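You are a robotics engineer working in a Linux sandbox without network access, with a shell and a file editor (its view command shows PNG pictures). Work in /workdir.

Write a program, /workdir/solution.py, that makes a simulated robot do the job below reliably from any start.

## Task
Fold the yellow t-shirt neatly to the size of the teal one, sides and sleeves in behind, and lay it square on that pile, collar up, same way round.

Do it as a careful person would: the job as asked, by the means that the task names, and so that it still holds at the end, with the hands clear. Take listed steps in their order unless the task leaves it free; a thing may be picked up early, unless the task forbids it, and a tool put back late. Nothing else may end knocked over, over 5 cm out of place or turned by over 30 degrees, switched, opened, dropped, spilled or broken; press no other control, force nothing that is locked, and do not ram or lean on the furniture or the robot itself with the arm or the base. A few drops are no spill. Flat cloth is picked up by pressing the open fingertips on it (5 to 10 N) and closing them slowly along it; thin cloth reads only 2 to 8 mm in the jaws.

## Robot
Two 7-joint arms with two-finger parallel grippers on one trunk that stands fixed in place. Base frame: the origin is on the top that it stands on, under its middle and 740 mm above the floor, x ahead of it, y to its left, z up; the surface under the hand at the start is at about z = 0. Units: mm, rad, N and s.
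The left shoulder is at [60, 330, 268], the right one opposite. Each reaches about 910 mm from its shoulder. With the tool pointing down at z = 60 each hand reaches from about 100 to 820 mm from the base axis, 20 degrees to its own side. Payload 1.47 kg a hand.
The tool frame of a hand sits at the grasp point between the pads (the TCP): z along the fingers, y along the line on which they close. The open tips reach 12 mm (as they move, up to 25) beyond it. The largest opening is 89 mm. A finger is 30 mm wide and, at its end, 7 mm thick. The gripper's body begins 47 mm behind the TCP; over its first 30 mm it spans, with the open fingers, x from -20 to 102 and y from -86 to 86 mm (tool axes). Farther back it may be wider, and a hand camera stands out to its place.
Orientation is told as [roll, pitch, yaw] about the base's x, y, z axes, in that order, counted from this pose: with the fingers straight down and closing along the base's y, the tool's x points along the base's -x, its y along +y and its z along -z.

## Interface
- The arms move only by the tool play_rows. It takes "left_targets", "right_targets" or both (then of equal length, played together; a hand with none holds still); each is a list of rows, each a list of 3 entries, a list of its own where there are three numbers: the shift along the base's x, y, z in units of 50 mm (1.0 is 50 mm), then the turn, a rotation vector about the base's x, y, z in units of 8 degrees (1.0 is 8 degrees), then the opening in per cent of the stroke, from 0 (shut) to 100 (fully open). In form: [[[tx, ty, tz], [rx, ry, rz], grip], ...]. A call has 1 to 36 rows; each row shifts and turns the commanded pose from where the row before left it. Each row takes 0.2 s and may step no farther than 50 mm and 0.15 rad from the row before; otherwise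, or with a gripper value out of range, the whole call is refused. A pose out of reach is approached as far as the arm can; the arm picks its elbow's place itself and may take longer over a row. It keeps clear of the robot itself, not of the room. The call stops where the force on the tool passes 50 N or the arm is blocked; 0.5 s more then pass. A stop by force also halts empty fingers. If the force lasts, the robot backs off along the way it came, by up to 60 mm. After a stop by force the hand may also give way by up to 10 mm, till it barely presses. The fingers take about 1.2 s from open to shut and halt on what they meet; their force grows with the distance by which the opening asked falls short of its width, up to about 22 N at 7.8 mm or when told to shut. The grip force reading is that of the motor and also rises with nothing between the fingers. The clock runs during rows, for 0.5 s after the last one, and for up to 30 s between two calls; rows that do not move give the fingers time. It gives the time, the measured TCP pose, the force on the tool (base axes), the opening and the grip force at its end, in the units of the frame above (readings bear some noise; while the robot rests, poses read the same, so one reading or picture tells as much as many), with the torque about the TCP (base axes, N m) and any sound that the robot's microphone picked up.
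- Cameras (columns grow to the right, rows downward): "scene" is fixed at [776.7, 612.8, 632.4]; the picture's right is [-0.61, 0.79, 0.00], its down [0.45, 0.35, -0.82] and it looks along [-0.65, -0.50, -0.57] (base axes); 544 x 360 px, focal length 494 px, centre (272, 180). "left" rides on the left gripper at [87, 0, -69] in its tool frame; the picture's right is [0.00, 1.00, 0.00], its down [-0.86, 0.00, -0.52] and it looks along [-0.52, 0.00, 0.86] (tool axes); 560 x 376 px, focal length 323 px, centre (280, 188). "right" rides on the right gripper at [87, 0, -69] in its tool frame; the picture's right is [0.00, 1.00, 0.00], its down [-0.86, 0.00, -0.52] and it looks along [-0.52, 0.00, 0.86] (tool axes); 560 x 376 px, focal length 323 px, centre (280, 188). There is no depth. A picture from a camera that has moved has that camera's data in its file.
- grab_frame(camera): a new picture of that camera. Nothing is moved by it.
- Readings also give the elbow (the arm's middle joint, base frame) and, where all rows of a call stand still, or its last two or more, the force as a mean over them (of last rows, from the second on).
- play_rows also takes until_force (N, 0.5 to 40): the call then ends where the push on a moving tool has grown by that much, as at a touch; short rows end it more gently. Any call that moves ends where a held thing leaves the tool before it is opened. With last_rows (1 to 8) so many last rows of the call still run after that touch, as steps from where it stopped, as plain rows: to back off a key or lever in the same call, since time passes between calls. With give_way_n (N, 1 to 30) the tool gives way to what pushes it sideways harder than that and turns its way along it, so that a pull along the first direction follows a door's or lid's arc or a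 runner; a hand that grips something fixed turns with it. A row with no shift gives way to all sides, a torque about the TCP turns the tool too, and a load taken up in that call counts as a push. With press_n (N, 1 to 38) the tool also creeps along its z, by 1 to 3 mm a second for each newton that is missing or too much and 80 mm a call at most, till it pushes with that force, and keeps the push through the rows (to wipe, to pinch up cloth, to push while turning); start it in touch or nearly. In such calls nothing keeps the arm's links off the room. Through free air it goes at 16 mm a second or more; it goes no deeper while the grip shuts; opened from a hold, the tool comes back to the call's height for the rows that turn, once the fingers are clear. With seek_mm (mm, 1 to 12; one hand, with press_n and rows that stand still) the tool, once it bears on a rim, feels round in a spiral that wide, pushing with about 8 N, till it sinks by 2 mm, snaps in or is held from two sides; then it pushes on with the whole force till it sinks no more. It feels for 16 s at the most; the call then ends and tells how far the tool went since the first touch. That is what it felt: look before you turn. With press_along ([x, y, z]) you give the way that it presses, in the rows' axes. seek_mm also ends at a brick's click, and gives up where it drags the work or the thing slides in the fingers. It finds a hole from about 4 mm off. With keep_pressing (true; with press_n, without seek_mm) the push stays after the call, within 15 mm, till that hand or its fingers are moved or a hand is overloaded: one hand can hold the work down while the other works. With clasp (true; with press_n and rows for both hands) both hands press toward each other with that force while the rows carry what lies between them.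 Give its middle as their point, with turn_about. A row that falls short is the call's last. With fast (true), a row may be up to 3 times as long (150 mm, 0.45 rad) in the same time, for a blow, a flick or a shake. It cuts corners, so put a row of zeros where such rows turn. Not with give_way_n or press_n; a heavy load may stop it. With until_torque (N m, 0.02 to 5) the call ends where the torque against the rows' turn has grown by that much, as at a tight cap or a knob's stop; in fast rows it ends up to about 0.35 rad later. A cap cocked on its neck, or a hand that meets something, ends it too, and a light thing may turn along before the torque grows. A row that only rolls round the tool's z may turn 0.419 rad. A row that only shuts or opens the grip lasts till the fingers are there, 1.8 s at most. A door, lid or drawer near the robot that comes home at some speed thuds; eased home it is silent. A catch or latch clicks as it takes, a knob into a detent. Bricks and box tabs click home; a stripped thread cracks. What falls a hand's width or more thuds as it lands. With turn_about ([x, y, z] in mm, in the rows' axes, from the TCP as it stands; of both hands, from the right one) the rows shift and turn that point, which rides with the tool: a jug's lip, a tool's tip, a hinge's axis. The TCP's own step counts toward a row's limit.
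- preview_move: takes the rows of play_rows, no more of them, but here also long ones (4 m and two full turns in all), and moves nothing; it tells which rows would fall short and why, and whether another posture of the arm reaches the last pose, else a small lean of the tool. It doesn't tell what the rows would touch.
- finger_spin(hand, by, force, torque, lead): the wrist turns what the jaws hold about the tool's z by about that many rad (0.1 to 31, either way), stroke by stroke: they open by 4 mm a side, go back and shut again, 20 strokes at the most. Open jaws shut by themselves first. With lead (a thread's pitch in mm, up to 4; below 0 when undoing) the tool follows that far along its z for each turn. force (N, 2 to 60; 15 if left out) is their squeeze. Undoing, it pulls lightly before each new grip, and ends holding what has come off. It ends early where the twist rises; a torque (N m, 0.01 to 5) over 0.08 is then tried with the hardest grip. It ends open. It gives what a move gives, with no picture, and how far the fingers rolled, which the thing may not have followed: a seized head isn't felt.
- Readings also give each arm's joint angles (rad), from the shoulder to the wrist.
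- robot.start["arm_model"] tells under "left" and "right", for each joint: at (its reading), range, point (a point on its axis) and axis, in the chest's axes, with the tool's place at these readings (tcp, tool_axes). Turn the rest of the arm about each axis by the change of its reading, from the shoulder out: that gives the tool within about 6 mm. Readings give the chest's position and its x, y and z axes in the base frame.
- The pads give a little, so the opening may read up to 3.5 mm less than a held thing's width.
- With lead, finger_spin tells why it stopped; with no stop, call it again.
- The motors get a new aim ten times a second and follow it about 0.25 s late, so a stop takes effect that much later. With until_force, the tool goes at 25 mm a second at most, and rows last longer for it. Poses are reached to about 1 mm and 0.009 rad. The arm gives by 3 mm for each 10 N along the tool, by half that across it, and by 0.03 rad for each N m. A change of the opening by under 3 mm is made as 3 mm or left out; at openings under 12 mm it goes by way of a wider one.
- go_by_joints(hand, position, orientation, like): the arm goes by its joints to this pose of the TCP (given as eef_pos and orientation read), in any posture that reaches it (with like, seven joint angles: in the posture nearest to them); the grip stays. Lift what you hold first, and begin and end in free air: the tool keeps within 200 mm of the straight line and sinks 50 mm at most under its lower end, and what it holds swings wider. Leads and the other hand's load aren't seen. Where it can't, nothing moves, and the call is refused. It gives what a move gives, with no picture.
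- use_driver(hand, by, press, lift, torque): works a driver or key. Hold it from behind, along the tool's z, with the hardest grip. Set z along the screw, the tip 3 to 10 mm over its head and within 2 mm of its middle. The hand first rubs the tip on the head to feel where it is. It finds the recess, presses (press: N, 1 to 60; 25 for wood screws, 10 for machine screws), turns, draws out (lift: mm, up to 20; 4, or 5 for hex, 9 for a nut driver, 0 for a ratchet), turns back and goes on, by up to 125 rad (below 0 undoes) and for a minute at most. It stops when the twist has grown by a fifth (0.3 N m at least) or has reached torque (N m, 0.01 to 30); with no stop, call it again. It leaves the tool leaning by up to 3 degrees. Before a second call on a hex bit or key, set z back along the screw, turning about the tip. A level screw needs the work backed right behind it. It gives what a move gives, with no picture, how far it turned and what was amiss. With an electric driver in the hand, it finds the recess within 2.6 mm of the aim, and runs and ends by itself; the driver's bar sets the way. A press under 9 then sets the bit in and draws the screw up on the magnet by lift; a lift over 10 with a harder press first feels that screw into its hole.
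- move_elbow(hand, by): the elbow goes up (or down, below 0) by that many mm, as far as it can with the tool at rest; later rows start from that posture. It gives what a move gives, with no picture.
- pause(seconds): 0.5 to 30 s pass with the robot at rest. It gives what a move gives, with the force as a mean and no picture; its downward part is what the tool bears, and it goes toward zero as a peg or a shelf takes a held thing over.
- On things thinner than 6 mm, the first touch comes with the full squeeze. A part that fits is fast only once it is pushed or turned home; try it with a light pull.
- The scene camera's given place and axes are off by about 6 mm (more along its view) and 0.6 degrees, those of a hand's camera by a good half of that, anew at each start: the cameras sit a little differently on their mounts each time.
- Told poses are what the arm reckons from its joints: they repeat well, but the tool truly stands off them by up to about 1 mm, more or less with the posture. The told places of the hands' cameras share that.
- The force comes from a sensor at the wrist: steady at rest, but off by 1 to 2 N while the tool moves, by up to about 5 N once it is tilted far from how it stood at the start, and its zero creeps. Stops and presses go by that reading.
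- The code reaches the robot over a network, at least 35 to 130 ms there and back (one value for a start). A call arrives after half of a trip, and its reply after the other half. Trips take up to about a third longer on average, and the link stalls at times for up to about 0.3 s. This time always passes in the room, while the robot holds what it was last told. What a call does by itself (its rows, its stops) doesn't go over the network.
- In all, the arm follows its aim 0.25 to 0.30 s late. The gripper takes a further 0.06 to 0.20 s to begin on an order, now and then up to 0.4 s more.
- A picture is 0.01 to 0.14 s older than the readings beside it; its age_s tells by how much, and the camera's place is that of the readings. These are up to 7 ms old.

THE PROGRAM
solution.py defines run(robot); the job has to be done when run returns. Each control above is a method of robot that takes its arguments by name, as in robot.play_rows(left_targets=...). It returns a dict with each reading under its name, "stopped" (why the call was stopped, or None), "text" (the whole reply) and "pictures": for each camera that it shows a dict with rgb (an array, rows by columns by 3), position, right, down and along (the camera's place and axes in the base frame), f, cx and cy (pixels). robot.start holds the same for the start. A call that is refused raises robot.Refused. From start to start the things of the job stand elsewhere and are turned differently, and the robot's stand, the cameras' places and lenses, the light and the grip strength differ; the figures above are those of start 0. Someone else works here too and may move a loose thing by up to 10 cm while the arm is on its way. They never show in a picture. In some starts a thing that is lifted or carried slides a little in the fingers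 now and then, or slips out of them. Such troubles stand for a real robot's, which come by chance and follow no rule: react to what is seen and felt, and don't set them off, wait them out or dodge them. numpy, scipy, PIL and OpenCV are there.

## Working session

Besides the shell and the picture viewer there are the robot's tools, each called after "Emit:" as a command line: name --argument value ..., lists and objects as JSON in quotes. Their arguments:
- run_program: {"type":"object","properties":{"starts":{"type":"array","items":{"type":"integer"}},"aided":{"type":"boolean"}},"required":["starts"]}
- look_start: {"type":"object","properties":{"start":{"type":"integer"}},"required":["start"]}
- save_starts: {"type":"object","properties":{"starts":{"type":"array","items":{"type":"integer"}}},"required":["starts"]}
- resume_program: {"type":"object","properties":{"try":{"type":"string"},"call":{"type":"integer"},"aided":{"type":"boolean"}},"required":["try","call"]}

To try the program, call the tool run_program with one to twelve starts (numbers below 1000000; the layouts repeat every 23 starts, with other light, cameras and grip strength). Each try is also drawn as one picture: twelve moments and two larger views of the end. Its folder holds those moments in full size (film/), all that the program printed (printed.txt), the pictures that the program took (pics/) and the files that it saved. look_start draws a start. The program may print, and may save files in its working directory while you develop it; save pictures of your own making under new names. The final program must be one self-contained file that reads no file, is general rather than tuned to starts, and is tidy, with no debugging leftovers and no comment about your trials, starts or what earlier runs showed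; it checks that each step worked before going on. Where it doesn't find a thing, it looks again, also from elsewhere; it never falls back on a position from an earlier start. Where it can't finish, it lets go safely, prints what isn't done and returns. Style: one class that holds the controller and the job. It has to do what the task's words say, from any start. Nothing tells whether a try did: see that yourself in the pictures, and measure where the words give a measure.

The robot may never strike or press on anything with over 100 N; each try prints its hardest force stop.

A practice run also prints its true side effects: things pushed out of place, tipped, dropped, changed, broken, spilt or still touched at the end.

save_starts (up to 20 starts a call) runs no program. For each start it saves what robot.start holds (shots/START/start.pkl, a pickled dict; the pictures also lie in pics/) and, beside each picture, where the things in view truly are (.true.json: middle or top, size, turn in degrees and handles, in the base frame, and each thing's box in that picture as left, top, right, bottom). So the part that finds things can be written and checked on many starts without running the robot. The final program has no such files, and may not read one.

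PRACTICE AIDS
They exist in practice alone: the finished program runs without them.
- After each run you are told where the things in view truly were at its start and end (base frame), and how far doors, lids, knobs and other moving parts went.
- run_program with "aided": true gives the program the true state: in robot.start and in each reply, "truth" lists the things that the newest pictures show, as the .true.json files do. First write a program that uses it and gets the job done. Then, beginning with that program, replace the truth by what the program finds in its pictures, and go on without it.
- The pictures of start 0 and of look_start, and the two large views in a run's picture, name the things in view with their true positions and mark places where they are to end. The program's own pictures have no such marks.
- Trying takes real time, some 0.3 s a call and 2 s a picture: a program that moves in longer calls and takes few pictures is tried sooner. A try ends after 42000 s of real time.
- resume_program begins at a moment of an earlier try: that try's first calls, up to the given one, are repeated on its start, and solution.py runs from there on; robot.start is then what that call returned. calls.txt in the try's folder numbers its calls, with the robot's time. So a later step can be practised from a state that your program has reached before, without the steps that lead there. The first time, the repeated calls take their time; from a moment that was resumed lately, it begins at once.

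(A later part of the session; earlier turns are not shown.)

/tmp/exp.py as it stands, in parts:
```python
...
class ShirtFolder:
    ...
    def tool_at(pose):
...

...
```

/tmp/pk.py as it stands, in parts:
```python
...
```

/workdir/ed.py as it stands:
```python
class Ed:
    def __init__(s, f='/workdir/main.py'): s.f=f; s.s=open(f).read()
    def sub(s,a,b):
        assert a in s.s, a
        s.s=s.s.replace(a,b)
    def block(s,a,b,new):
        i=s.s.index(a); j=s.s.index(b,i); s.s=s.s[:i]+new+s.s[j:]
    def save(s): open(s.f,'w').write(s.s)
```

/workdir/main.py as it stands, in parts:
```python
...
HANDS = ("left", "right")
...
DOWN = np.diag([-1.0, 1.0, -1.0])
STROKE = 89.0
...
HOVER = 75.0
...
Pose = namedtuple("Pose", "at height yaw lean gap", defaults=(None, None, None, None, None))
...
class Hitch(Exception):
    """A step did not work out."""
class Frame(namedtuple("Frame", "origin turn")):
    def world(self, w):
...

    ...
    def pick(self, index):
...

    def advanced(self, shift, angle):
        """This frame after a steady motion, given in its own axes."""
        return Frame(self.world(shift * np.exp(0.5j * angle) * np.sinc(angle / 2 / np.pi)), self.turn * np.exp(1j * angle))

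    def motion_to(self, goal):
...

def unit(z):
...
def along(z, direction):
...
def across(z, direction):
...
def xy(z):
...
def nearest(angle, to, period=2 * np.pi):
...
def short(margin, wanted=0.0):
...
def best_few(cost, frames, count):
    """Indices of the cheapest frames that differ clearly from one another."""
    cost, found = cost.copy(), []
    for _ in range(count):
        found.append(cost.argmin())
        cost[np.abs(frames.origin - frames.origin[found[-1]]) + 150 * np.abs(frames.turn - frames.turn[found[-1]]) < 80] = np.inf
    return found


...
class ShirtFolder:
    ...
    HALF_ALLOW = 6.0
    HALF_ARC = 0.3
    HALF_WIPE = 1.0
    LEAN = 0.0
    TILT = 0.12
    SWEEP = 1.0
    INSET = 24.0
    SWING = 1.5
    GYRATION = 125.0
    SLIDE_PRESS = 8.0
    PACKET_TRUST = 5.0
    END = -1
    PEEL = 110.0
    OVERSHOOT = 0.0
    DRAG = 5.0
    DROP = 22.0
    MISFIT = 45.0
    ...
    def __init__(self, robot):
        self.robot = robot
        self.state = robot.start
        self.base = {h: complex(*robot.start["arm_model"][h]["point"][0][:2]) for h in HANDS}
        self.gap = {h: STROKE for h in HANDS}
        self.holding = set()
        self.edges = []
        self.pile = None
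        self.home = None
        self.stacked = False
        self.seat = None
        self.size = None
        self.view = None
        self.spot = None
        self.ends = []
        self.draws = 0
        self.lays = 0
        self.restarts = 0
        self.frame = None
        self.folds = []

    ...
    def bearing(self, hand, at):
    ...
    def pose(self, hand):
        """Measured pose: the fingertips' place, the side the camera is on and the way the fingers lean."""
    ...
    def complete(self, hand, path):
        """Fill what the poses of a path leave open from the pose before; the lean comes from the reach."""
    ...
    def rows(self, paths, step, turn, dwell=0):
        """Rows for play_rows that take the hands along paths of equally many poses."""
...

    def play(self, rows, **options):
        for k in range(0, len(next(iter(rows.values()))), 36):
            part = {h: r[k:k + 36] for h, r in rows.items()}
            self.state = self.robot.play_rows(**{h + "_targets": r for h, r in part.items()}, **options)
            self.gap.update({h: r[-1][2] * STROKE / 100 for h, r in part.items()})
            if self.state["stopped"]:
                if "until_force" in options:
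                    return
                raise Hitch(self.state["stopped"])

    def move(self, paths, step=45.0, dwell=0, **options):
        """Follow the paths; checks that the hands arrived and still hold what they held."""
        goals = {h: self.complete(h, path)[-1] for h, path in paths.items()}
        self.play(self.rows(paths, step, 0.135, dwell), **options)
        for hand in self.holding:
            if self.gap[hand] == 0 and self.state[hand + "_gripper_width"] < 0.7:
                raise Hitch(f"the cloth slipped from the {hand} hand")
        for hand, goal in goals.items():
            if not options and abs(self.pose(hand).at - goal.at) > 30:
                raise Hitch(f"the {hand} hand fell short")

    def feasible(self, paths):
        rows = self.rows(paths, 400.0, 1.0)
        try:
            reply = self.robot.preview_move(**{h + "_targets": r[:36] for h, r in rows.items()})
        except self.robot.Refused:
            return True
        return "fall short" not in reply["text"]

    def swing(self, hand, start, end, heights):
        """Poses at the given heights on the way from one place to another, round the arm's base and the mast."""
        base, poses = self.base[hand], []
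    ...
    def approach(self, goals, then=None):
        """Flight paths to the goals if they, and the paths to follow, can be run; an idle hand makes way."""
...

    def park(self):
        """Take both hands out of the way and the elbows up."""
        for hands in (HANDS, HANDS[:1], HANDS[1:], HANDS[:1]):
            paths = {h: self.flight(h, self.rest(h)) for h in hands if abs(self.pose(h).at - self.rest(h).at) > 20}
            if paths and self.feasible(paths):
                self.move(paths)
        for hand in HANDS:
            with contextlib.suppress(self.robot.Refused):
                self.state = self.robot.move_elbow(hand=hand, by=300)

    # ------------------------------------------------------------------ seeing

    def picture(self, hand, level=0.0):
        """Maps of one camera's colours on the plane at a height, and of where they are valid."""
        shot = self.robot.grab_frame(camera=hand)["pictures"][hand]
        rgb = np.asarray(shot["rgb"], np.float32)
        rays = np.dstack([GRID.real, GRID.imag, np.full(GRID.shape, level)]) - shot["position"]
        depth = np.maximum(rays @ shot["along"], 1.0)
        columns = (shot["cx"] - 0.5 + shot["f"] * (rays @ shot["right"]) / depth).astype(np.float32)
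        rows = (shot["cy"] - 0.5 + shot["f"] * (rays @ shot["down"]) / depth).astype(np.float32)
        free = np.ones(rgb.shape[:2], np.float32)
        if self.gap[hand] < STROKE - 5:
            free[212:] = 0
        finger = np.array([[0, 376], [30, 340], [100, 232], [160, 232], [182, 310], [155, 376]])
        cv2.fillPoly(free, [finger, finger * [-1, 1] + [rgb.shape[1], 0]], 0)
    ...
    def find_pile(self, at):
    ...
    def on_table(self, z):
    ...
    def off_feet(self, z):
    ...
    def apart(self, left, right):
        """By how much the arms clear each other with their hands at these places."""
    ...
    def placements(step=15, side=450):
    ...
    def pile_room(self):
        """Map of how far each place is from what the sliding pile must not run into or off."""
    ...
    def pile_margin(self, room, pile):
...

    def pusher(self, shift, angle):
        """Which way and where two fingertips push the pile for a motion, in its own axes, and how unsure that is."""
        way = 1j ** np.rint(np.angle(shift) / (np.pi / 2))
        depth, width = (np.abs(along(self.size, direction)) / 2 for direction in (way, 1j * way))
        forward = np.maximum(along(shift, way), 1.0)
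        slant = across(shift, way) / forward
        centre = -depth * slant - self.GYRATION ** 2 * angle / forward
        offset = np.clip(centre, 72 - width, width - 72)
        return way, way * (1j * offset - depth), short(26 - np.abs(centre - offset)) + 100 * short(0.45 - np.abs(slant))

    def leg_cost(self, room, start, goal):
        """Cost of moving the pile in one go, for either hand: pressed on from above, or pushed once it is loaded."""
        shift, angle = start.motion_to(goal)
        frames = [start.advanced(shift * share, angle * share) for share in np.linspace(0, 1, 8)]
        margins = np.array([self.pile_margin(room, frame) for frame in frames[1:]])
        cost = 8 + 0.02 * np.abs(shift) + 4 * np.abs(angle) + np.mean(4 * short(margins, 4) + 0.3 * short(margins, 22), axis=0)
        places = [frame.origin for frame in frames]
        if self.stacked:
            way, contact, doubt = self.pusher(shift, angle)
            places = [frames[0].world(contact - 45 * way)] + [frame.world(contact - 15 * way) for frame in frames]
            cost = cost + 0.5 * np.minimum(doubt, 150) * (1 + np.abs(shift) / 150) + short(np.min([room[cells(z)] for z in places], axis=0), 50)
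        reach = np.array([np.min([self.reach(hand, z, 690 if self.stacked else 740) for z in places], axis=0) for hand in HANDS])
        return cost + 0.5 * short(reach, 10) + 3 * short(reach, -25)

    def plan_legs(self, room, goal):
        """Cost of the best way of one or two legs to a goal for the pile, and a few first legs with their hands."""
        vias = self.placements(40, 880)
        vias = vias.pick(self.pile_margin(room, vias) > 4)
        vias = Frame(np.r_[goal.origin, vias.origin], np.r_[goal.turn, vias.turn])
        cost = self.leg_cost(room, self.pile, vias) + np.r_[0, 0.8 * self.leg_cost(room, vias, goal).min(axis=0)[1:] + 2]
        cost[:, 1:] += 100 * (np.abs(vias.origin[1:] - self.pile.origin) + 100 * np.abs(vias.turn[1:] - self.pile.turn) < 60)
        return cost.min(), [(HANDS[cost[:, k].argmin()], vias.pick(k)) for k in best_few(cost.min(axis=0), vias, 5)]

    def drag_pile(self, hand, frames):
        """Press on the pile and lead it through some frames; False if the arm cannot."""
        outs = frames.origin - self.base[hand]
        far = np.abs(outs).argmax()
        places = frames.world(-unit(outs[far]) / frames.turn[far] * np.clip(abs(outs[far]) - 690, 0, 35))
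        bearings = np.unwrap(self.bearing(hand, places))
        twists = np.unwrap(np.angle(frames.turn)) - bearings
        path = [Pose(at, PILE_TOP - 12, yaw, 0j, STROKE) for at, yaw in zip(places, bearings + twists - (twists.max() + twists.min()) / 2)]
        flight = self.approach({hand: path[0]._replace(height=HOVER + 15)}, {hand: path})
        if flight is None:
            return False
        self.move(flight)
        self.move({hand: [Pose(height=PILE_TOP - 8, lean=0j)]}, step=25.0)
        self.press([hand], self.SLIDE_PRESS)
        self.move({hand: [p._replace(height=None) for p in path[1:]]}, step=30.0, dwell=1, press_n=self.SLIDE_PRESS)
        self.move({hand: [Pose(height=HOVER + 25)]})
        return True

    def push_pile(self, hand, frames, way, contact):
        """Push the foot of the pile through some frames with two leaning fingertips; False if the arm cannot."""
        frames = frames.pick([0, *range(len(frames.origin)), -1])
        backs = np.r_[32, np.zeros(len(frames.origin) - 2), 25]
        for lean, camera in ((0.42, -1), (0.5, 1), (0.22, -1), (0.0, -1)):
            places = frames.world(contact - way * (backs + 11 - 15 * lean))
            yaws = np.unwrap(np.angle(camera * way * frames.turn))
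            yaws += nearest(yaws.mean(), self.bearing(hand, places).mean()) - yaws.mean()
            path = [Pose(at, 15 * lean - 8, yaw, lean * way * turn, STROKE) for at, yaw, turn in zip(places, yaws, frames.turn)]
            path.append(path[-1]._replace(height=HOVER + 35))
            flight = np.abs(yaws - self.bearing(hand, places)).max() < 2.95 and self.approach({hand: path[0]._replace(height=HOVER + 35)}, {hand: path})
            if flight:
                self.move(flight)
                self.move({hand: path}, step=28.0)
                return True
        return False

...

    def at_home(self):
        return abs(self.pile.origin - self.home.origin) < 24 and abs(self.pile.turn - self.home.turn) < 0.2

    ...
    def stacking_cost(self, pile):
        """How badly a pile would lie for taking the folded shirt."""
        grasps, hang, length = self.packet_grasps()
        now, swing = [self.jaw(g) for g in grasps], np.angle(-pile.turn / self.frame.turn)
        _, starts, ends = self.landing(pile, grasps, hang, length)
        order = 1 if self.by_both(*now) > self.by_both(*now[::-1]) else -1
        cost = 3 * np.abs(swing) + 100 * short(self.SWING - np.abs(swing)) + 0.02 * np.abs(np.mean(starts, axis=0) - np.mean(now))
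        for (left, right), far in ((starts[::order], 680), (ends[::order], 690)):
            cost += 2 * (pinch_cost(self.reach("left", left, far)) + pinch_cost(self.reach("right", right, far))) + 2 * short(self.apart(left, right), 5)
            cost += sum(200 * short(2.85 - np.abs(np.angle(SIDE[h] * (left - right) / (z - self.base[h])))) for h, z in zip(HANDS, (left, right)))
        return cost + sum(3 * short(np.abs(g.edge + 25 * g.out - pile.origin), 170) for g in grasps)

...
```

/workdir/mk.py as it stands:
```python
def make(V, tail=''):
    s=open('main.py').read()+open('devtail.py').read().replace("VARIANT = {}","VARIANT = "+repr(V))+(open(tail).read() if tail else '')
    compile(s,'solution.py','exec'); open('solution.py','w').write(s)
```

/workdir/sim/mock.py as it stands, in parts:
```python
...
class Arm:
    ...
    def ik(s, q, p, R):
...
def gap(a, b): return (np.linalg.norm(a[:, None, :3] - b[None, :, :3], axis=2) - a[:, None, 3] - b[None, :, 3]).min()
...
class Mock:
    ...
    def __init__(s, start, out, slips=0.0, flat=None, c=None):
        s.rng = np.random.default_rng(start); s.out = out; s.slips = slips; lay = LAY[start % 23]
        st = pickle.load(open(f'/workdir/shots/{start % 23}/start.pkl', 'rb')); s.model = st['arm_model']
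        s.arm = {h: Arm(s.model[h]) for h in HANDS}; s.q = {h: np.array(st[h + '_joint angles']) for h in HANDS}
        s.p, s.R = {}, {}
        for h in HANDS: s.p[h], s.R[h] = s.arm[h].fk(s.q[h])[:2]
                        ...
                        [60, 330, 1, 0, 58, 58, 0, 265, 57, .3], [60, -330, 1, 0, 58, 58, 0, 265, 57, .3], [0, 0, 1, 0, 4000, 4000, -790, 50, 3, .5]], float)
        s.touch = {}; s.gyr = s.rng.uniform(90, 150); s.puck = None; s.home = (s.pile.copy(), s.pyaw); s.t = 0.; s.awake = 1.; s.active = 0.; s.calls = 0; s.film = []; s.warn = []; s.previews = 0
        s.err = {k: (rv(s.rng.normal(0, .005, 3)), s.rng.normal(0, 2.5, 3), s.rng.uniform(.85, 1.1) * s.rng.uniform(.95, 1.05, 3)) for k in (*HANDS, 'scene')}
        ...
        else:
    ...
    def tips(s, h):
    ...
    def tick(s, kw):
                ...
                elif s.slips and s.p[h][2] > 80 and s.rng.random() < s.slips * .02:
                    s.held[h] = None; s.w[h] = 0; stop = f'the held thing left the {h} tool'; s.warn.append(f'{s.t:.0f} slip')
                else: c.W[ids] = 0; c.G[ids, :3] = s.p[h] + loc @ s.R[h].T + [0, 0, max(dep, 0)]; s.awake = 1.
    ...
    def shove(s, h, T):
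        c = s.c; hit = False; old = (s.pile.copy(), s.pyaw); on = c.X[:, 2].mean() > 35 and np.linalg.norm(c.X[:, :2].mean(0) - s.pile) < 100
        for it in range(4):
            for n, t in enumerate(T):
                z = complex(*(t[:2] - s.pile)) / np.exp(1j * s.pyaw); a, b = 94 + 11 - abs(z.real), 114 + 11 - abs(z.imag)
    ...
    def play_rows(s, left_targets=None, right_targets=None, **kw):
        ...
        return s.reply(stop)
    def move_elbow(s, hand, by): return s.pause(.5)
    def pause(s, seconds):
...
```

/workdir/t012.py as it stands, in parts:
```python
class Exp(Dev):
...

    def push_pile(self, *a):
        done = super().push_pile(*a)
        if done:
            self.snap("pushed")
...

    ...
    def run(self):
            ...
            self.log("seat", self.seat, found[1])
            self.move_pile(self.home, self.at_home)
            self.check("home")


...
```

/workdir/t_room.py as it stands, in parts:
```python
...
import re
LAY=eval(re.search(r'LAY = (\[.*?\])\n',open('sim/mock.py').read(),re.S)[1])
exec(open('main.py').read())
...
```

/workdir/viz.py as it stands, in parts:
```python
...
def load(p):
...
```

```bash
cd /workdir && python3 - <<'E'
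from ed import Ed
e=Ed('main.py')
e.block('    def pusher(self, shift, angle):','    def drag_pile(','''    def pusher(self, shift, angle):
        """Which way and where two fingertips push the pile for a motion, in its own axes, and how unsure that is."""
        way = 1j ** np.rint(np.angle(shift) / (np.pi / 2))
        depth, width = (np.abs(along(self.size, direction)) / 2 for direction in (way, 1j * way))
        forward = np.maximum(along(shift, way), 1.0)
        slant = across(shift, way) / forward
        centre = -depth * slant - self.GYRATION ** 2 * angle / forward
        offset = np.clip(centre, 72 - width, width - 72)
        return way, way * (1j * offset - depth), short(26 - np.abs(centre - offset)) + 100 * short(0.37 - np.abs(slant))

    def leg_cost(self, room, start, goal, caution):
        """Cost of moving the pile in one go, for either hand: pressed on from above, or pushed once it is loaded."""
        shift, angle = start.motion_to(goal)
        frames = [start.advanced(shift * share, angle * share) for share in np.linspace(0, 1, 8)]
        margins = np.array([self.pile_margin(room, frame) for frame in frames[1:]])
        cost = 8 + 0.02 * np.abs(shift) + 4 * np.abs(angle) + np.mean(4 * short(margins, 4) + 0.3 * short(margins, 22), axis=0)
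        places = [frame.origin for frame in frames]
        if self.stacked:
            way, contact, doubt = self.pusher(shift, angle)
            places = [frames[0].world(contact - 45 * way)] + [frame.world(contact - 15 * way) for frame in frames]
            cost = cost + caution * np.minimum(doubt, 150) * (1 + np.abs(shift) / 150)
            cost += short(np.min([self.off_feet(z) for z in places + [frames[0].world(contact - 130 * way)]], axis=0), 60)
        reach = np.array([np.min([self.reach(hand, z, 690 if self.stacked else 740) for z in places], axis=0) for hand in HANDS])
        return cost + 0.5 * short(reach, 10) + 3 * short(reach, -25)

    def plan_legs(self, room, goal):
        """Cost of the best way of one or two legs to a goal for the pile, and a few first legs with their hands."""
        way, length, slant, bend = (a.ravel() for a in np.meshgrid(1j ** np.arange(4), np.geomspace(12, 600, 26), *[np.linspace(-1, 1, 9)] * 2))
        if self.stacked:
            vias = self.pile.advanced(way * length * (1 + 0.36j * slant), bend * length / 260)
        else:
            vias = self.pile.advanced(way * length * np.exp(0.7j * slant), 2.4 * bend)
        vias = Frame(np.r_[goal.origin, vias.origin], np.r_[goal.turn, vias.turn])
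        rest = np.minimum(0.8 * self.leg_cost(room, vias, goal, 0.5).min(axis=0) + 2, 0.6 * vias.off(goal))
        cost = self.leg_cost(room, self.pile, vias, 2.0) + rest + 100 * (rest > 25) * (vias.off(self.pile) < 60)
        return cost.min(), [(HANDS[cost[:, k].argmin()], vias.pick(k)) for k in best_few(cost.min(axis=0), vias, 10)]

''')
e.sub('''    def advanced(self''','''    def off(self, other):
        """How far this frame is from another, counting a radian as 150 mm."""
        return np.abs(self.origin - other.origin) + 150 * np.abs(self.turn - other.turn)

    def advanced(self''')
e.sub("cost[np.abs(frames.origin - frames.origin[found[-1]]) + 150 * np.abs(frames.turn - frames.turn[found[-1]]) < 80] = np.inf","cost[frames.off(frames.pick(found[-1])) < 80] = np.inf")
e.block('    def push_pile(','    def at_home(','''    def push_paths(self, hand, frames, way, contact, slack):
        """Ways for two leaning fingertips to come up to the foot of the pile, follow it through some frames and leave."""
        frames = frames.pick([0, *range(len(frames.origin)), -1])
        backs = np.r_[34, np.full(len(frames.origin) - 2, slack), 28]
        for lean, camera in ((0.42, -1), (0.5, 1), (0.22, -1), (0.0, -1)):
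            places = frames.world(contact - way * (backs + 11 - 15 * lean))
            yaws = np.unwrap(np.angle(camera * way * frames.turn))
            yaws += nearest(yaws.mean(), self.bearing(hand, places).mean()) - yaws.mean()
            path = [Pose(at, 15 * lean - 8, yaw, lean * way * turn, STROKE) for at, yaw, turn in zip(places, yaws, frames.turn)]
            if np.abs(yaws - self.bearing(hand, places)).max() < 2.95:
                yield path + [path[-1]._replace(height=HOVER + 35)]

    def push_pile(self, frames, pushers, slack=0.0):
        """Push the pile through some frames, each hand the way and at the place given; False if the arms cannot."""
        for choice in itertools.product(*(self.push_paths(h, frames, *pusher, slack) for h, pusher in pushers.items())):
            paths = dict(zip(pushers, choice))
            flight = self.approach({h: path[0]._replace(height=HOVER + 35) for h, path in paths.items()}, paths)
            if flight:
                self.move(flight)
                self.move(paths, step=28.0)
                return True
        return False

    def slide(self, shift, angle, hand=None, pushers=None):
        """Move the pile by a steady motion and measure it afresh; False if the arms cannot."""
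        shares = np.linspace(0, 1, int(abs(shift) / 55 + abs(angle) / 0.26) + 2)
        frames = self.pile.advanced(shift * shares, angle * shares)
        if pushers:
            done = self.push_pile(frames, pushers, 5.0)
        elif self.stacked:
            done = self.push_pile(frames, {hand: self.pusher(shift, angle)[:2]})
        else:
            done = self.drag_pile(hand, frames)
        if done:
            self.pile = frames.pick(-1)
            self.find_pile(self.pile.origin)
        return done

    def move_pile(self, goal, good_enough):
        """Slide the pile towards a goal, looking after each leg, until it lies well enough."""
        for _ in range(8):
            if good_enough() or not any(self.slide(*self.pile.motion_to(via), hand) for hand, via in self.plan_legs(self.pile_room(), goal)[1]):
                break

    def place_pile(self, cost_of, spare):
        """Slide the pile to where it is of most use, unless it lies nearly as well as that."""
        room, places, anchor = self.pile_room(), self.placements(20, 800), self.pile if self.stacked else self.home
        places = places.pick(self.pile_margin(room, places) > 14)
        cost = cost_of(places) + 0.03 * np.abs(places.origin - anchor.origin) + 14 * np.abs(np.angle(places.turn / anchor.turn))
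        cost += 0.5 * short(self.pile_margin(room, places), 30)
        if cost_of(self.pile) > cost_of(places.pick(cost.argmin())) + spare:
            goal = places.pick(min(best_few(cost, places, 4), key=lambda k: cost[k] + self.plan_legs(room, places.pick(k))[0]))
            self.move_pile(goal, lambda: cost_of(self.pile) < cost_of(goal) + spare)

    def spinning_cost(self, pile):
        """How badly a pile would lie for being turned between both hands."""
        return sum(short(self.reach(h, pile.origin, 690), 120) for h in HANDS) + 2 * short(self.on_table(pile.origin), 135) + \\
            short(self.off_feet(pile.origin), 270)

    def spin_pile(self, angle):
        """Turn the loaded pile on the spot between both hands, by as much of an angle as they can; False if by none."""
        for part in np.arange(angle + 0.08 * np.sign(angle), 0.3 * np.sign(angle), -0.25 * np.sign(angle)):
            frames, options = self.pile.advanced(0j, np.linspace(0, part, 7)), []
            for way in 1j ** np.arange(4):
                contact = -way * complex(abs(along(self.size, way)) / 2, np.sign(angle) * (abs(across(self.size, way)) / 2 - 72))
                options.append((self.apart(frames.world(1.1 * contact), frames.world(-1.1 * contact)).min(), way, contact))
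            margin, way, contact = max(options, key=lambda option: option[0])
            if margin > 0 and self.slide(0j, part, pushers={"left": (way, contact), "right": (-way, -contact)}):
                return True
        return False

    def bring_home(self):
        """Put the pile back where it stood, the way round it stood."""
        for spare in (30, 30, 5, 5) * self.stacked:
            if abs(self.pile.turn - self.home.turn) > 0.5:
                self.place_pile(self.spinning_cost, spare)
                self.park()
                self.spin_pile(np.angle(self.home.turn / self.pile.turn))
        self.move_pile(self.home, lambda: self.pile.off(self.home) < 28)
        if not self.at_home():
            raise Hitch("the pile is not back in its place")

''')
e.sub("return abs(self.pile.origin - self.home.origin) < 24 and abs(self.pile.turn - self.home.turn) < 0.2","return abs(self.pile.origin - self.home.origin) < 30 and abs(self.pile.turn - self.home.turn) < 0.35")
e.sub("GYRATION = 125.0","GYRATION = 140.0")
e.sub('''        return cost + sum(3 * short(np.abs(g.edge + 25 * g.out - pile.origin), 170) for g in grasps)''','''        cost += (np.abs(pile.turn - self.home.turn) > 0.5) * (6 + np.minimum(0.1 * self.spinning_cost(pile), 12))
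        return cost + sum(3 * short(np.abs(g.edge + 25 * g.out - pile.origin), 170) for g in grasps)''')
# tolerate the "held thing" stop when nothing is held
e.block('    def play(self','    def feasible(','''    def play(self, rows, **options):
        """Run rows, in as many calls as it takes; False if cloth that merely clung to empty fingers ended them early."""
        for k in range(0, len(next(iter(rows.values()))), 36):
            part = {h: r[k:k + 36] for h, r in rows.items()}
            self.state = self.robot.play_rows(**{h + "_targets": r for h, r in part.items()}, **options)
            self.gap.update({h: r[-1][2] * STROKE / 100 for h, r in part.items()})
            if self.state["stopped"]:
                if "until_force" in options:
                    break
                if self.holding or "left the tool" not in self.state["stopped"]:
                    raise Hitch(self.state["stopped"])
                return False
        return True

    def move(self, paths, step=45.0, dwell=0, **options):
        """Follow the paths; checks that the hands arrived and still hold what they held."""
        poses = {h: self.complete(h, path) for h, path in paths.items()}
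        if not self.play(self.rows(paths, step, 0.135, dwell), **options):
            track = np.array([[(*xy(p.at), p.height) for p in path] for path in poses.values()])
            now = np.array([[(*xy(p.at), p.height)] for p in map(self.pose, poses)])
            legs, done = np.diff(track, axis=1), now - track[:, :-1]
            detour = np.linalg.norm(done, axis=2) + np.linalg.norm(legs - done, axis=2) - np.linalg.norm(legs, axis=2)
            return self.move({h: path[detour.sum(axis=0).argmin() + 1:] for h, path in poses.items()}, step, dwell, **options)
        for hand in self.holding:
            if self.gap[hand] == 0 and self.state[hand + "_gripper_width"] < 0.7:
                raise Hitch(f"the cloth slipped from the {hand} hand")
        for hand, path in poses.items():
            if not options and abs(self.pose(hand).at - path[-1].at) > 30:
                raise Hitch(f"the {hand} hand fell short")

''')
e.save()
e=Ed('t012.py')
e.sub("self.move_pile(self.home, self.at_home)","self.bring_home()")
e.sub("def push_pile(self, *a):\n        done = super().push_pile(*a)","def push_pile(self, *a):\n        done = super().push_pile(*a)\n        self.log('  push', done, list(a[1]), np.round(a[0].origin[[0, -1]]), np.round(np.degrees(np.angle(-a[0].turn[[0, -1]]))))")
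e.save()
E
time python3 pk.py "dict(PACKET_WIPE=.8,OVERSHOOT=-8)"; cut -c1-200 /tmp/mock/start21/log.txt | grep -v '^  #' | tail -40
```

```text
21 L21 FAIL t=97 act=13 prev=27 wall=15 {'off': [155, -49], 'edges': [-3.0, 3.0, -2.0, 0.0], 'neck': [0, 8], 'top': 66, 'red': 1793, 'fill': 0.93} | EXC Hitch('no clear way for the arms') | []
  legs (449+214j)/-83 -> (360+60j)/-80 cost 20 via left (384+188j)/-83 0.1s
  legs (449+214j)/-83 -> (500+20j)/-80 cost 12 via left (500+20j)/-80 0.1s
  legs (449+214j)/-83 -> (440+80j)/-80 cost 11 via left (440+80j)/-80 0.1s
  push True ['left'] [449.+214.j 440. +80.j] [-83. -80.]
  pile (474+102j) yaw -79 size (199+244j) edges [(-45, 542.0), (45, 670.0)]
  push False ['left', 'right'] [474.+102.j 474.+102.j] [-79.  61.]
  push False ['left', 'right'] [474.+102.j 474.+102.j] [-79.  46.]
  push False ['left', 'right'] [474.+102.j 474.+102.j] [-79.  32.]
  push True ['left', 'right'] [474.+102.j 474.+102.j] [-79.  18.]
Traceback (most recent call last):
  File "/tmp/exp.py", line 1558, in run
    job.run()
    ~~~~~~~^^
  File "/tmp/exp.py", line 1545, in run
    self.bring_home()
    ~~~~~~~~~~~~~~~^^
  File "/tmp/exp.py", line 1179, in bring_home
    self.spin_pile(np.angle(self.home.turn / self.pile.turn))
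    ~~~~~~~~~~~~~~^^^^^^^^^^^^^^^^^^^^^^^^^^^^^^^^^^^^^^^^^^^
  File "/tmp/exp.py", line 1169, in spin_pile
    if margin > 0 and self.slide(0j, part, pushers={"left": (way, contact), "right": (-way, -contact)}):
                      ~~~~~~~~~~^^^^^^^^^^^^^^^^^^^^^^^^^^^^^^^^^^^^^^^^^^^^^^^^^^^^^^^^^^^^^^^^^^^^^^^
  File "/tmp/exp.py", line 1137, in slide
    self.find_pile(self.pile.origin)
    ~~~~~~~~~~~~~~^^^^^^^^^^^^^^^^^^
  File "/tmp/exp.py", line 1519, in find_pile
    super().find_pile(at)
    ~~~~~~~~~~~~~~~~~^^^^
  File "/tmp/exp.py", line 1435, in find_pile
    super().find_pile(at)
    ~~~~~~~~~~~~~~~~~^^^^
  File "/tmp/exp.py", line 515, in find_pile
    found = self.top_shirt(at)
  File "/tmp/exp.py", line 497, in top_shirt
    self.fly({hand: self.lookout(hand, at, 330.0, back)})
    ~~~~~~~~^^^^^^^^^^^^^^^^^^^^^^^^^^^^^^^^^^^^^^^^^^^^^
  File "/tmp/exp.py", line 373, in fly
    raise Hitch("no clear way for the arms")
solution.Hitch: no clear way for the arms

real	0m16.641s
user	0m16.375s
sys	0m0.328s
```

```bash
cd /workdir && python3 - <<'E'
from ed import Ed
e=Ed('sim/mock.py')
e.block("        for it in range(4):\n            for n, t in enumerate(T):","        if hit:\n","""        for it in range(14):
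            F = M = 0
            for g in HANDS:
                for n, t in enumerate(s.tips(g)):
                    z = complex(*(t[:2] - s.pile)) / np.exp(1j * s.pyaw); a, b = 94 + 11 - abs(z.real), 114 + 11 - abs(z.imag)
                    if min(a, b) <= 0 or t[2] > 22: s.touch.pop((g, n), None); continue
                    nrm = np.sign(z.real) if a < b else 1j * np.sign(z.imag); N = min(a, b); z0 = s.touch.setdefault((g, n), z); hit = True
                    ft = np.clip(((z - z0) / -nrm).imag, -.7 * N, .7 * N); s.touch[g, n] = z + 1j * ft * nrm
                    f = complex(N, ft) * -nrm; F += f; M += (np.conj(z) * f).imag
            size = np.hypot(abs(F), M / s.gyr)
            if size < 1: break
            k = .3 * (size - 1) / size; v = F * k * np.exp(1j * s.pyaw); s.pile = s.pile + [v.real, v.imag]; s.pyaw += k * M / s.gyr ** 2
""")
e.sub("s.rng.uniform(90, 150)","s.rng.uniform(110, 150)")
e.save()
E
grep -n '^  #' /tmp/mock/start21/log.txt | tail -14 | cut -c1-250
```

```text
52:  #67 preview n_pile/slide/push_pile/push_pile/approach/feasible: would fall short: row 17 (right: stretched or joint at its end [0.39, 1.35, -0.11, 0.59, -2.54, -1.32, 1.19] short by 40 mm)
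53:  #68 preview n_pile/slide/push_pile/push_pile/approach/feasible: would fall short: row 14 (right: stretched or joint at its end [0.39, 1.35, -0.11, 0.59, -2.54, -1.32, 1.19] short by 40 mm)
54:  #69 preview n_pile/slide/push_pile/push_pile/approach/feasible: would fall short: row 14 (right: stretched or joint at its end [0.39, 1.35, -0.11, 0.59, -2.54, -1.32, 1.19] short by 40 mm)
56:  #70 preview n_pile/slide/push_pile/push_pile/approach/feasible: would fall short: row 14 (right: stretched or joint at its end [0.43, 1.35, -0.27, 0.61, -2.37, -1.34, 1.14] short by 38 mm)
57:  #71 preview n_pile/slide/push_pile/push_pile/approach/feasible: would fall short: row 17 (right: stretched or joint at its end [0.43, 1.35, -0.27, 0.61, -2.37, -1.34, 1.14] short by 38 mm)
58:  #72 preview n_pile/slide/push_pile/push_pile/approach/feasible: would fall short: row 14 (right: stretched or joint at its end [0.43, 1.35, -0.27, 0.61, -2.37, -1.34, 1.14] short by 38 mm)
59:  #73 preview n_pile/slide/push_pile/push_pile/approach/feasible: would fall short: row 14 (right: stretched or joint at its end [0.43, 1.35, -0.27, 0.61, -2.37, -1.34, 1.14] short by 38 mm)
61:  #75 [15|85.9] slide/push_pile/push_pile n=19 L[636, 161, 132] F[0, 0, 0] w89.0/0 R[311, 43, 131] F[0, 0, 0] w89.0/0
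62:  #76 [15|92.8] slide/push_pile/push_pile n=32 L[398, 250, 132] F[0, 0, 0] w89.0/0 R[550, -47, 131] F[0, 0, 0] w89.0/0
64:  #78 preview ind_pile/find_pile/top_shirt/fly/approach/feasible: would fall short: row 6 (right: stretched or joint at its end [-0.48, 0.12, -0.18, 1.73, -3.05, -1.36, 2.87] short by 4 mm)
65:  #79 preview find_pile/find_pile/top_shirt/fly/park/feasible: would fall short: row 6 (right: stretched or joint at its end [-0.48, 0.12, -0.18, 1.73, -3.05, -1.36, 2.87] short by 4 mm)
66:  #81 [15|96.3] top_shirt/fly/park n=13 L[259, 568, 324] F[0, 0, 0] w89.0/0
67:  #82 preview find_pile/find_pile/top_shirt/fly/park/feasible: would fall short: row 6 (right: stretched or joint at its end [-0.48, 0.12, -0.18, 1.73, -3.05, -1.36, 2.87] short by 4 mm)
68:  #85 preview ind_pile/find_pile/top_shirt/fly/approach/feasible: would fall short: row 6 (right: stretched or joint at its end [-0.48, 0.12, -0.18, 1.73, -3.05, -1.36, 2.87] short by 4 mm)
```

```bash
cd /workdir && cat > /tmp/j6.py <<'E'
import sys; sys.path.insert(0,'/workdir/sim'); sys.path.insert(0,'/workdir')
import mock, numpy as np, pickle, main
st=pickle.load(open('/workdir/shots/0/start.pkl','rb')); a=mock.Arm(st['arm_model']['left']); print(st['arm_model']['left']['range'])
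for r in range(200,700,60):
    q=np.array([0,0,0,1.2,0,1.2,0.])
    p,R=main.ShirtFolder.tool_at(main.Pose(60+330j+r,0.,0.,0j,89))
    for _ in range(5): q,*m=a.ik(q,p,R)
    print(r,q.round(2),np.round(m,2))
E
python3 /tmp/j6.py; grep -h "joint" runs/010_start21/calls.txt | head -3; head -c 600 runs/010_start21/calls.txt
```

```text
[[-3.05433, 3.05433], [-2.02458, 2.05949], [-3.05433, 3.05433], [-0.05236, 3.15905], [-3.05433, 3.05433], [-1.65806, 3.10669], [-3.05433, 3.05433]]
200 [ 0.   -0.47  0.    3.16  0.    0.42 -0.  ] [20.96  0.03]
260 [ 0.   -0.2   0.    2.99 -0.    0.35 -0.  ] [0. 0.]
320 [ 0.   -0.02  0.    2.79  0.    0.37 -0.  ] [0. 0.]
380 [ 0.    0.14  0.    2.58  0.    0.42 -0.  ] [0. 0.]
440 [ 0.    0.28  0.    2.36  0.    0.5  -0.  ] [0. 0.]
500 [ 0.    0.43  0.    2.13  0.    0.59 -0.  ] [0. 0.]
560 [ 0.    0.58  0.    1.86  0.    0.7  -0.  ] [0. 0.]
620 [ 0.    0.76  0.    1.56  0.    0.83 -0.  ] [0. 0.]
680 [ 0.    0.98  0.    1.15  0.    1.01 -0.  ] [0. 0.]
1 0.1 s preview_move
2 6.3 s play_rows
3 6.5 s grab_frame
4 6.6 s grab_frame
5 6.8 s preview_move
6 10.6 s play_rows
7 10.6 s grab_frame
8 10.7 s grab_frame
9 10.8 s preview_move
10 15.1 s play_rows
11 15.2 s grab_frame
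12 15.3 s grab_frame
13 16.0 s preview_move
14 19.8 s play_rows
15 19.9 s grab_frame
16 20.0 s preview_move
17 24.4 s play_rows
18 24.5 s grab_frame
19 24.6 s preview_move
20 29.2 s play_rows
21 30.1 s move_elbow
22 31.1 s move_elbow
23 31.3 s preview_move
24 31.5 s preview_move
25 34.7 s play_rows
26 34.7 s grab_frame
27 36.2 s play_rows
28 37.6 s play_rows
29 39.0 s play_rows
```

```bash
cd /workdir && python3 - <<'E'
from ed import Ed
e=Ed('main.py')
e.block('    def park(self):','    # ------------------------------------------------------------------ seeing','''    def park(self):
        """Take both hands out of the way and the arms into their usual posture."""
        low = {h: [Pose(height=HOVER + 50, lean=self.pose(h).lean)] for h in HANDS if self.pose(h).height < HOVER}
        if low:
            self.move(low)
        for hands in (HANDS, HANDS[:1], HANDS[1:], HANDS[:1]):
            paths = {h: self.flight(h, self.rest(h)) for h in hands if not self.resting(h)}
            if paths and self.feasible(paths):
                self.move(paths)
        for hand in sorted(HANDS, key=lambda h: abs(self.pose(h).at - self.base[h])):
            joints, usual = np.array(self.state[hand + "_joint angles"]), self.posture.get(hand)
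            with contextlib.suppress(self.robot.Refused):
                if usual and not (self.resting(hand) and np.abs(joints - usual["like"]).max() < 1.5):
                    self.state = self.robot.go_by_joints(hand=hand, **usual)
                else:
                    self.state = self.robot.move_elbow(hand=hand, by=300)
            if not usual and self.resting(hand):
                self.posture[hand] = {key: [float(x) for x in self.state[hand + name]] for key, name in
                                      (("position", "_eef_pos"), ("orientation", "_orientation"), ("like", "_joint angles"))}

    def resting(self, hand):
        return abs(self.pose(hand).at - self.rest(hand).at) < 20

''')
e.sub("        self.holding = set()\n        self.edges","        self.holding = set()\n        self.posture = {}\n        self.edges")
e.sub("if np.abs(yaws - self.bearing(hand, places)).max() < 2.95:","""outs = places - self.base[hand]
            wrist_bent = (along(lean * way * frames.turn, unit(outs)) < np.maximum(np.abs(outs) - 300, 140) / 600).all()
            if wrist_bent and np.abs(yaws - self.bearing(hand, places)).max() < 2.95:""")
e.save()
e=Ed('sim/mock.py')
e.sub("    def move_elbow(","""    def go_by_joints(s, hand, position, orientation, like):
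        R = Rot.from_euler('xyz', orientation).as_matrix() @ DOWN; s.q[hand] = np.array(like); s.p[hand], s.R[hand] = np.array(position), R; s.aim[hand] = (np.array(position), R)
        s.warn.append('joints'); return s.pause(.5)
    def move_elbow(""")
e.save()
E
time python3 pk.py "dict(PACKET_WIPE=.8,OVERSHOOT=-8)"; cut -c1-200 /tmp/mock/start21/log.txt | grep -v '^  #' | tail -40
```

```text
21 L21 FAIL t=162 act=13 prev=61 wall=23 {'off': [300, -72], 'edges': [-3.0, 3.0, -2.0, 0.0], 'neck': [0, 8], 'top': 66, 'red': 1793, 'fill': 0.93} | EXC Hitch('the pile is not back in its place') | []
  push False ['left', 'right'] [381.+69.j 381.+69.j] [-60. -40.]
  legs (381+69j)/-60 -> (464+265j)/56 cost 32 via left (434-51j)/-32 0.1s
  push False ['left'] [381.+69.j 434.-51.j] [-60. -32.]
  push False ['left'] [381.+69.j 488.-64.j] [-60. -22.]
  push False ['left'] [381. +69.j 458.-128.j] [-60. -38.]
  push True ['left'] [381.+69.j 307.-18.j] [-60. -60.]
  pile (308-6j) yaw -61 size (199+244j) edges [(-45, 542.0), (45, 670.0)]
  legs (308-6j)/-61 -> (464+265j)/56 cost 31 via left (376-70j)/-46 0.1s
  push False ['left'] [308. -6.j 376.-70.j] [-61. -46.]
  push False ['left'] [308.  -6.j 394.-125.j] [-61. -37.]
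  push False ['left'] [308.  -6.j 422.-172.j] [-61. -50.]
  push False ['left'] [308.  -6.j 474.-120.j] [-61. -28.]
  push False ['left'] [308. -6.j 330.-71.j] [-61. -61.]
  push True ['left'] [308.  -6.j 178.+144.j] [-61. -17.]
  pile (181+142j) yaw -19 size (199+244j) edges [(-45, 542.0), (45, 670.0)]
  legs (181+142j)/-19 -> (464+265j)/56 cost 41 via left (169+145j)/-16 0.1s
  push True ['left'] [181.+142.j 169.+145.j] [-19. -16.]
  pile (172+146j) yaw -17 size (199+244j) edges [(-45, 542.0), (45, 670.0)]
  legs (172+146j)/-17 -> (464+265j)/56 cost 39 via left (427+207j)/44 0.1s
  push False ['left'] [172.+146.j 427.+207.j] [-17.  44.]
  push False ['left'] [172.+146.j 367.+164.j] [-17.  27.]
  push False ['left'] [172.+146.j 503.+296.j] [-17.  45.]
  push False ['left'] [172.+146.j 527.+203.j] [-17.  45.]
  push False ['left'] [172.+146.j 498.+261.j] [-17.  66.]
  push False ['left'] [172.+146.j 231.+144.j] [-17.  -7.]
  push False ['left'] [172.+146.j 317.+145.j] [-17.  15.]
  push False ['left'] [172.+146.j 282.+464.j] [-17.  19.]
  push False ['left'] [172.+146.j 584.+213.j] [-17.  56.]
  push False ['left'] [172.+146.j 488.+151.j] [-17.  19.]
Traceback (most recent call last):
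  File "/tmp/exp.py", line 1574, in run
    job.run()
    ~~~~~~~^^
  File "/tmp/exp.py", line 1561, in run
    self.bring_home()
    ~~~~~~~~~~~~~~~^^
  File "/tmp/exp.py", line 1198, in bring_home
    raise Hitch("the pile is not back in its place")
solution.Hitch: the pile is not back in its place

real	0m23.716s
user	0m23.556s
sys	0m0.229s
```

```bash
cd /workdir && cut -c1-230 /tmp/mock/start21/log.txt | sed -n '/^seat/,$p' | head -70
```

```text
seat (np.complex128(0.36843105384431324+0.12745176617644252j), np.float64(0.0027696875336823863)) (197.69686889648438+234.5300750732422j)
  legs (449+214j)/-83 -> (380+140j)/-80 cost 19 via left (443+171j)/-83 0.1s
  legs (449+214j)/-83 -> (440+80j)/-80 cost 11 via left (440+80j)/-80 0.1s
  legs (449+214j)/-83 -> (360+60j)/-80 cost 20 via left (384+188j)/-83 0.1s
  legs (449+214j)/-83 -> (500+20j)/-80 cost 12 via left (500+20j)/-80 0.1s
  legs (449+214j)/-83 -> (440+80j)/-80 cost 11 via left (440+80j)/-80 0.1s
  #54 [16|66.6] slide/push_pile/push_pile n=19 L[445, 363, 132] F[0, 0, 0] w89.0/0 R[259, -568, 324] F[0, 0, 0] w89.0/0
  #55 [16|70.5] slide/push_pile/push_pile n=17 L[430, 223, 132] F[0, 0, 0] w89.0/0
  push True ['left'] [449.+214.j 440. +80.j] [-83. -80.]
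  #58 [16|75.6] find_pile/top_shirt/fly n=22 L[399, 107, 352] F[0, 0, 0] w89.0/0 R[259, -568, 324] F[0, 0, 0] w89.0/0
  pile (442+97j) yaw -80 size (199+244j) edges [(-45, 542.0), (45, 670.0)]
  #62 [17|79.6] bring_home/park n=16 L[259, 567, 324] F[0, 0, 0] w89.0/0
  push False ['left', 'right'] [442.+97.j 442.+97.j] [-80.  61.]
  push False ['left', 'right'] [442.+97.j 442.+97.j] [-80.  46.]
  push False ['left', 'right'] [442.+97.j 442.+97.j] [-80.  32.]
  push False ['left', 'right'] [442.+97.j 442.+97.j] [-80.  18.]
  push False ['left', 'right'] [442.+97.j 442.+97.j] [-80.   3.]
  push False ['left', 'right'] [442.+97.j 442.+97.j] [-80. -11.]
  push False ['left', 'right'] [442.+97.j 442.+97.j] [-80. -25.]
  push False ['left', 'right'] [442.+97.j 442.+97.j] [-80. -40.]
  #66 [17|84.8] slide/push_pile/push_pile n=18 L[367, 233, 133] F[0, 0, 0] w89.0/0 R[516, -40, 132] F[0, 0, 0] w89.0/0
  #67 [17|89.1] slide/push_pile/push_pile n=19 L[319, 182, 133] F[0, 0, 0] w89.0/0 R[566, 11, 132] F[0, 0, 0] w89.0/0
  push True ['left', 'right'] [442.+97.j 442.+97.j] [-80. -54.]
  #70 [17|94.8] find_pile/top_shirt/fly n=25 L[400, 123, 352] F[0, 0, 0] w89.0/0 R[259, -568, 324] F[0, 0, 0] w89.0/0
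  pile (444+102j) yaw -61 size (199+244j) edges [(-45, 542.0), (45, 670.0)]
  #74 [18|98.8] bring_home/park n=16 L[259, 568, 324] F[0, 0, 0] w89.0/0
  push False ['left', 'right'] [444.+102.j 444.+102.j] [-61.  61.]
  push False ['left', 'right'] [444.+102.j 444.+102.j] [-61.  46.]
  push False ['left', 'right'] [444.+102.j 444.+102.j] [-61.  32.]
  push False ['left', 'right'] [444.+102.j 444.+102.j] [-61.  18.]
  push False ['left', 'right'] [444.+102.j 444.+102.j] [-61.   3.]
  push False ['left', 'right'] [444.+102.j 444.+102.j] [-61. -11.]
  push False ['left', 'right'] [444.+102.j 444.+102.j] [-61. -25.]
  push False ['left', 'right'] [444.+102.j 444.+102.j] [-61. -40.]
  legs (444+102j)/-61 -> (440+80j)/-60 cost 14 via left (448+82j)/-60 0.1s
  legs (444+102j)/-61 -> (380+140j)/-60 cost 18 via left (430+98j)/-60 0.1s
  legs (444+102j)/-61 -> (360+60j)/-60 cost 10 via left (360+60j)/-60 0.1s
  legs (444+102j)/-61 -> (500+20j)/-60 cost 10 via left (500+20j)/-60 0.1s
  legs (444+102j)/-61 -> (360+60j)/-60 cost 10 via left (360+60j)/-60 0.1s
  #78 [19|103.4] slide/push_pile/push_pile n=15 L[595, 182, 132] F[0, 0, 0] w89.0/0 R[259, -567, 324] F[0, 0, 0] w89.0/0
  #79 [19|106.9] slide/push_pile/push_pile n=15 L[504, 139, 132] F[0, 0, 0] w89.0/0
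  push True ['left'] [444.+102.j 360. +60.j] [-61. -60.]
  #82 [19|110.8] find_pile/top_shirt/fly n=16 L[324, 93, 352] F[0, 0, 0] w89.0/0 R[259, -568, 324] F[0, 0, 0] w89.0/0
  pile (381+69j) yaw -60 size (199+244j) edges [(-45, 542.0), (45, 670.0)]
  #86 [19|114.8] bring_home/park n=16 L[259, 568, 324] F[0, 0, 0] w89.0/0
  push False ['left', 'right'] [381.+69.j 381.+69.j] [-60.  61.]
  push False ['left', 'right'] [381.+69.j 381.+69.j] [-60.  46.]
  push False ['left', 'right'] [381.+69.j 381.+69.j] [-60.  32.]
  push False ['left', 'right'] [381.+69.j 381.+69.j] [-60.  18.]
  push False ['left', 'right'] [381.+69.j 381.+69.j] [-60.   3.]
  push False ['left', 'right'] [381.+69.j 381.+69.j] [-60. -11.]
  push False ['left', 'right'] [381.+69.j 381.+69.j] [-60. -25.]
  push False ['left', 'right'] [381.+69.j 381.+69.j] [-60. -40.]
  push False ['left', 'right'] [381.+69.j 381.+69.j] [-60.  61.]
  push False ['left', 'right'] [381.+69.j 381.+69.j] [-60.  46.]
  push False ['left', 'right'] [381.+69.j 381.+69.j] [-60.  32.]
  push False ['left', 'right'] [381.+69.j 381.+69.j] [-60.  18.]
  push False ['left', 'right'] [381.+69.j 381.+69.j] [-60.   3.]
  push False ['left', 'right'] [381.+69.j 381.+69.j] [-60. -11.]
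  push False ['left', 'right'] [381.+69.j 381.+69.j] [-60. -25.]
  push False ['left', 'right'] [381.+69.j 381.+69.j] [-60. -40.]
  legs (381+69j)/-60 -> (464+265j)/56 cost 32 via left (434-51j)/-32 0.1s
  push False ['left'] [381.+69.j 434.-51.j] [-60. -32.]
  push False ['left'] [381.+69.j 488.-64.j] [-60. -22.]
  push False ['left'] [381. +69.j 458.-128.j] [-60. -38.]
  #92 [19|120.2] slide/push_pile/push_pile n=14 L[514, 179, 132] F[0, 0, 0] w89.0/0 R[259, -568, 324] F[0, 0, 0] w89.0/0
  #93 [19|124.1] slide/push_pile/push_pile n=17 L[436, 89, 132] F[0, 0, 0] w89.0/0
  push True ['left'] [381.+69.j 307.-18.j] [-60. -60.]
  #96 [20|128.6] find_pile/top_shirt/fly n=19 L[259, 567, 324] F[0, 0, 0] w89.0/0 R[277, -56, 352] F[0, 0, 0] w89.0/0
  pile (308-6j) yaw -61 size (199+244j) edges [(-45, 542.0), (45, 670.0)]
```

```bash
cd /workdir && python3 - <<'E'
from ed import Ed
e=Ed('main.py')
e.sub("((0.42, -1), (0.5, 1), (0.22, -1), (0.0, -1))","((0.42, -1), (0.45, 1), (0.22, -1), (0.3, 1), (0.0, -1))")
e.sub("Pose(at, 15 * lean - 8, yaw","Pose(at, 4 - 15 * lean, yaw")
e.sub("np.maximum(np.abs(outs) - 300, 140) / 600)","np.maximum(np.abs(outs) - 300, 190) / 600)")
e.save()
E
time python3 pk.py "dict(PACKET_WIPE=.8,OVERSHOOT=-8)"; cut -c1-200 /tmp/mock/start21/log.txt |  sed -n '/^seat/,$p' | grep -v '^  #' | tail -40
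```

```text
21 L21 OK   t=135 act=13 prev=24 wall=18 {'off': [11, -1], 'edges': [-3.0, 3.0, -2.0, 0.0], 'neck': [0, 8], 'top': 66, 'red': 1793, 'fill': 0.93} |  | ['joints']
seat (np.complex128(0.36843105384431324+0.12745176617644252j), np.float64(0.0027696875336823863)) (197.69686889648438+234.5300750732422j)
  legs (449+214j)/-83 -> (380+140j)/-80 cost 19 via left (443+171j)/-83 0.1s
  legs (449+214j)/-83 -> (440+80j)/-80 cost 11 via left (440+80j)/-80 0.1s
  legs (449+214j)/-83 -> (360+60j)/-80 cost 20 via left (384+188j)/-83 0.1s
  legs (449+214j)/-83 -> (500+20j)/-80 cost 12 via left (500+20j)/-80 0.1s
  legs (449+214j)/-83 -> (440+80j)/-80 cost 11 via left (440+80j)/-80 0.1s
  push True ['left'] [449.+214.j 440. +80.j] [-83. -80.]
  pile (442+97j) yaw -80 size (199+244j) edges [(-45, 542.0), (45, 670.0)]
  push True ['left', 'right'] [442.+97.j 442.+97.j] [-80.  61.]
  pile (453+128j) yaw 45 size (199+244j) edges [(-45, 542.0), (45, 670.0)]
  legs (453+128j)/45 -> (464+265j)/56 cost 20 via left (433+168j)/49 0.1s
  push True ['left'] [453.+128.j 433.+168.j] [45. 49.]
  pile (437+154j) yaw 49 size (199+244j) edges [(-45, 542.0), (45, 670.0)]
  legs (437+154j)/49 -> (464+265j)/56 cost 17 via left (472+263j)/55 0.1s
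  push True ['left'] [437.+154.j 472.+263.j] [49. 55.]
  pile (473+259j) yaw 55 size (199+244j) edges [(-45, 542.0), (45, 670.0)]
NOTE 3 pile low=[0.39, 2.79] high=[-0.76, -4.23] at (473+259j) -35
real	0m19.275s
user	0m19.280s
sys	0m0.259s
```

```bash
cd /workdir && python3 -c "
import mk; mk.make({'all':dict(PACKET_WIPE=.8,OVERSHOOT=-8)},'t012.py')"
```

```text
(no output)
```

Emit:
resume_program --try "010_start21" --call 243 --aided true

```text
start 21: the program ran to its end; ended at 423 s after 36 calls; force stops 1, the hardest at 51 N; side effects: tee pile was pushed out of place; dried tee is still touched; picture: runs/013_start21/film.png
truly, at the start (base frame, mm): yellow t-shirt middle [310.0, -70.0, 26.0], its own corners (two of the hem, then the upper outer ends) [[305.0, -51.0, 1.0], [278.0, -112.0, 1.0], [261.0, -151.0, 5.0], [332.0, 27.0, 1.0]], the middle of its top edge [217.0, -136.0, 1.0], 24% lying open; folded teal t-shirt middle [458.0, 259.0, 31.0], turned 56.0 degrees; folded white t-shirt middle [458.0, 262.0, 10.0], turned 54.0 degrees
truly, at the end (base frame, mm): yellow t-shirt middle [270.0, -30.0, 12.0], its own corners (two of the hem, then the upper outer ends) [[181.0, 29.0, 19.0], [181.0, -63.0, 16.0], [229.0, -80.0, 8.0], [228.0, 16.0, 6.0]], the middle of its top edge [166.0, -13.0, 11.0], 27% lying open; folded white t-shirt middle [474.0, 179.0, 10.0], turned -70.0 degrees; folded teal t-shirt middle [477.0, 184.0, 31.0], turned -68.0 degrees
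```

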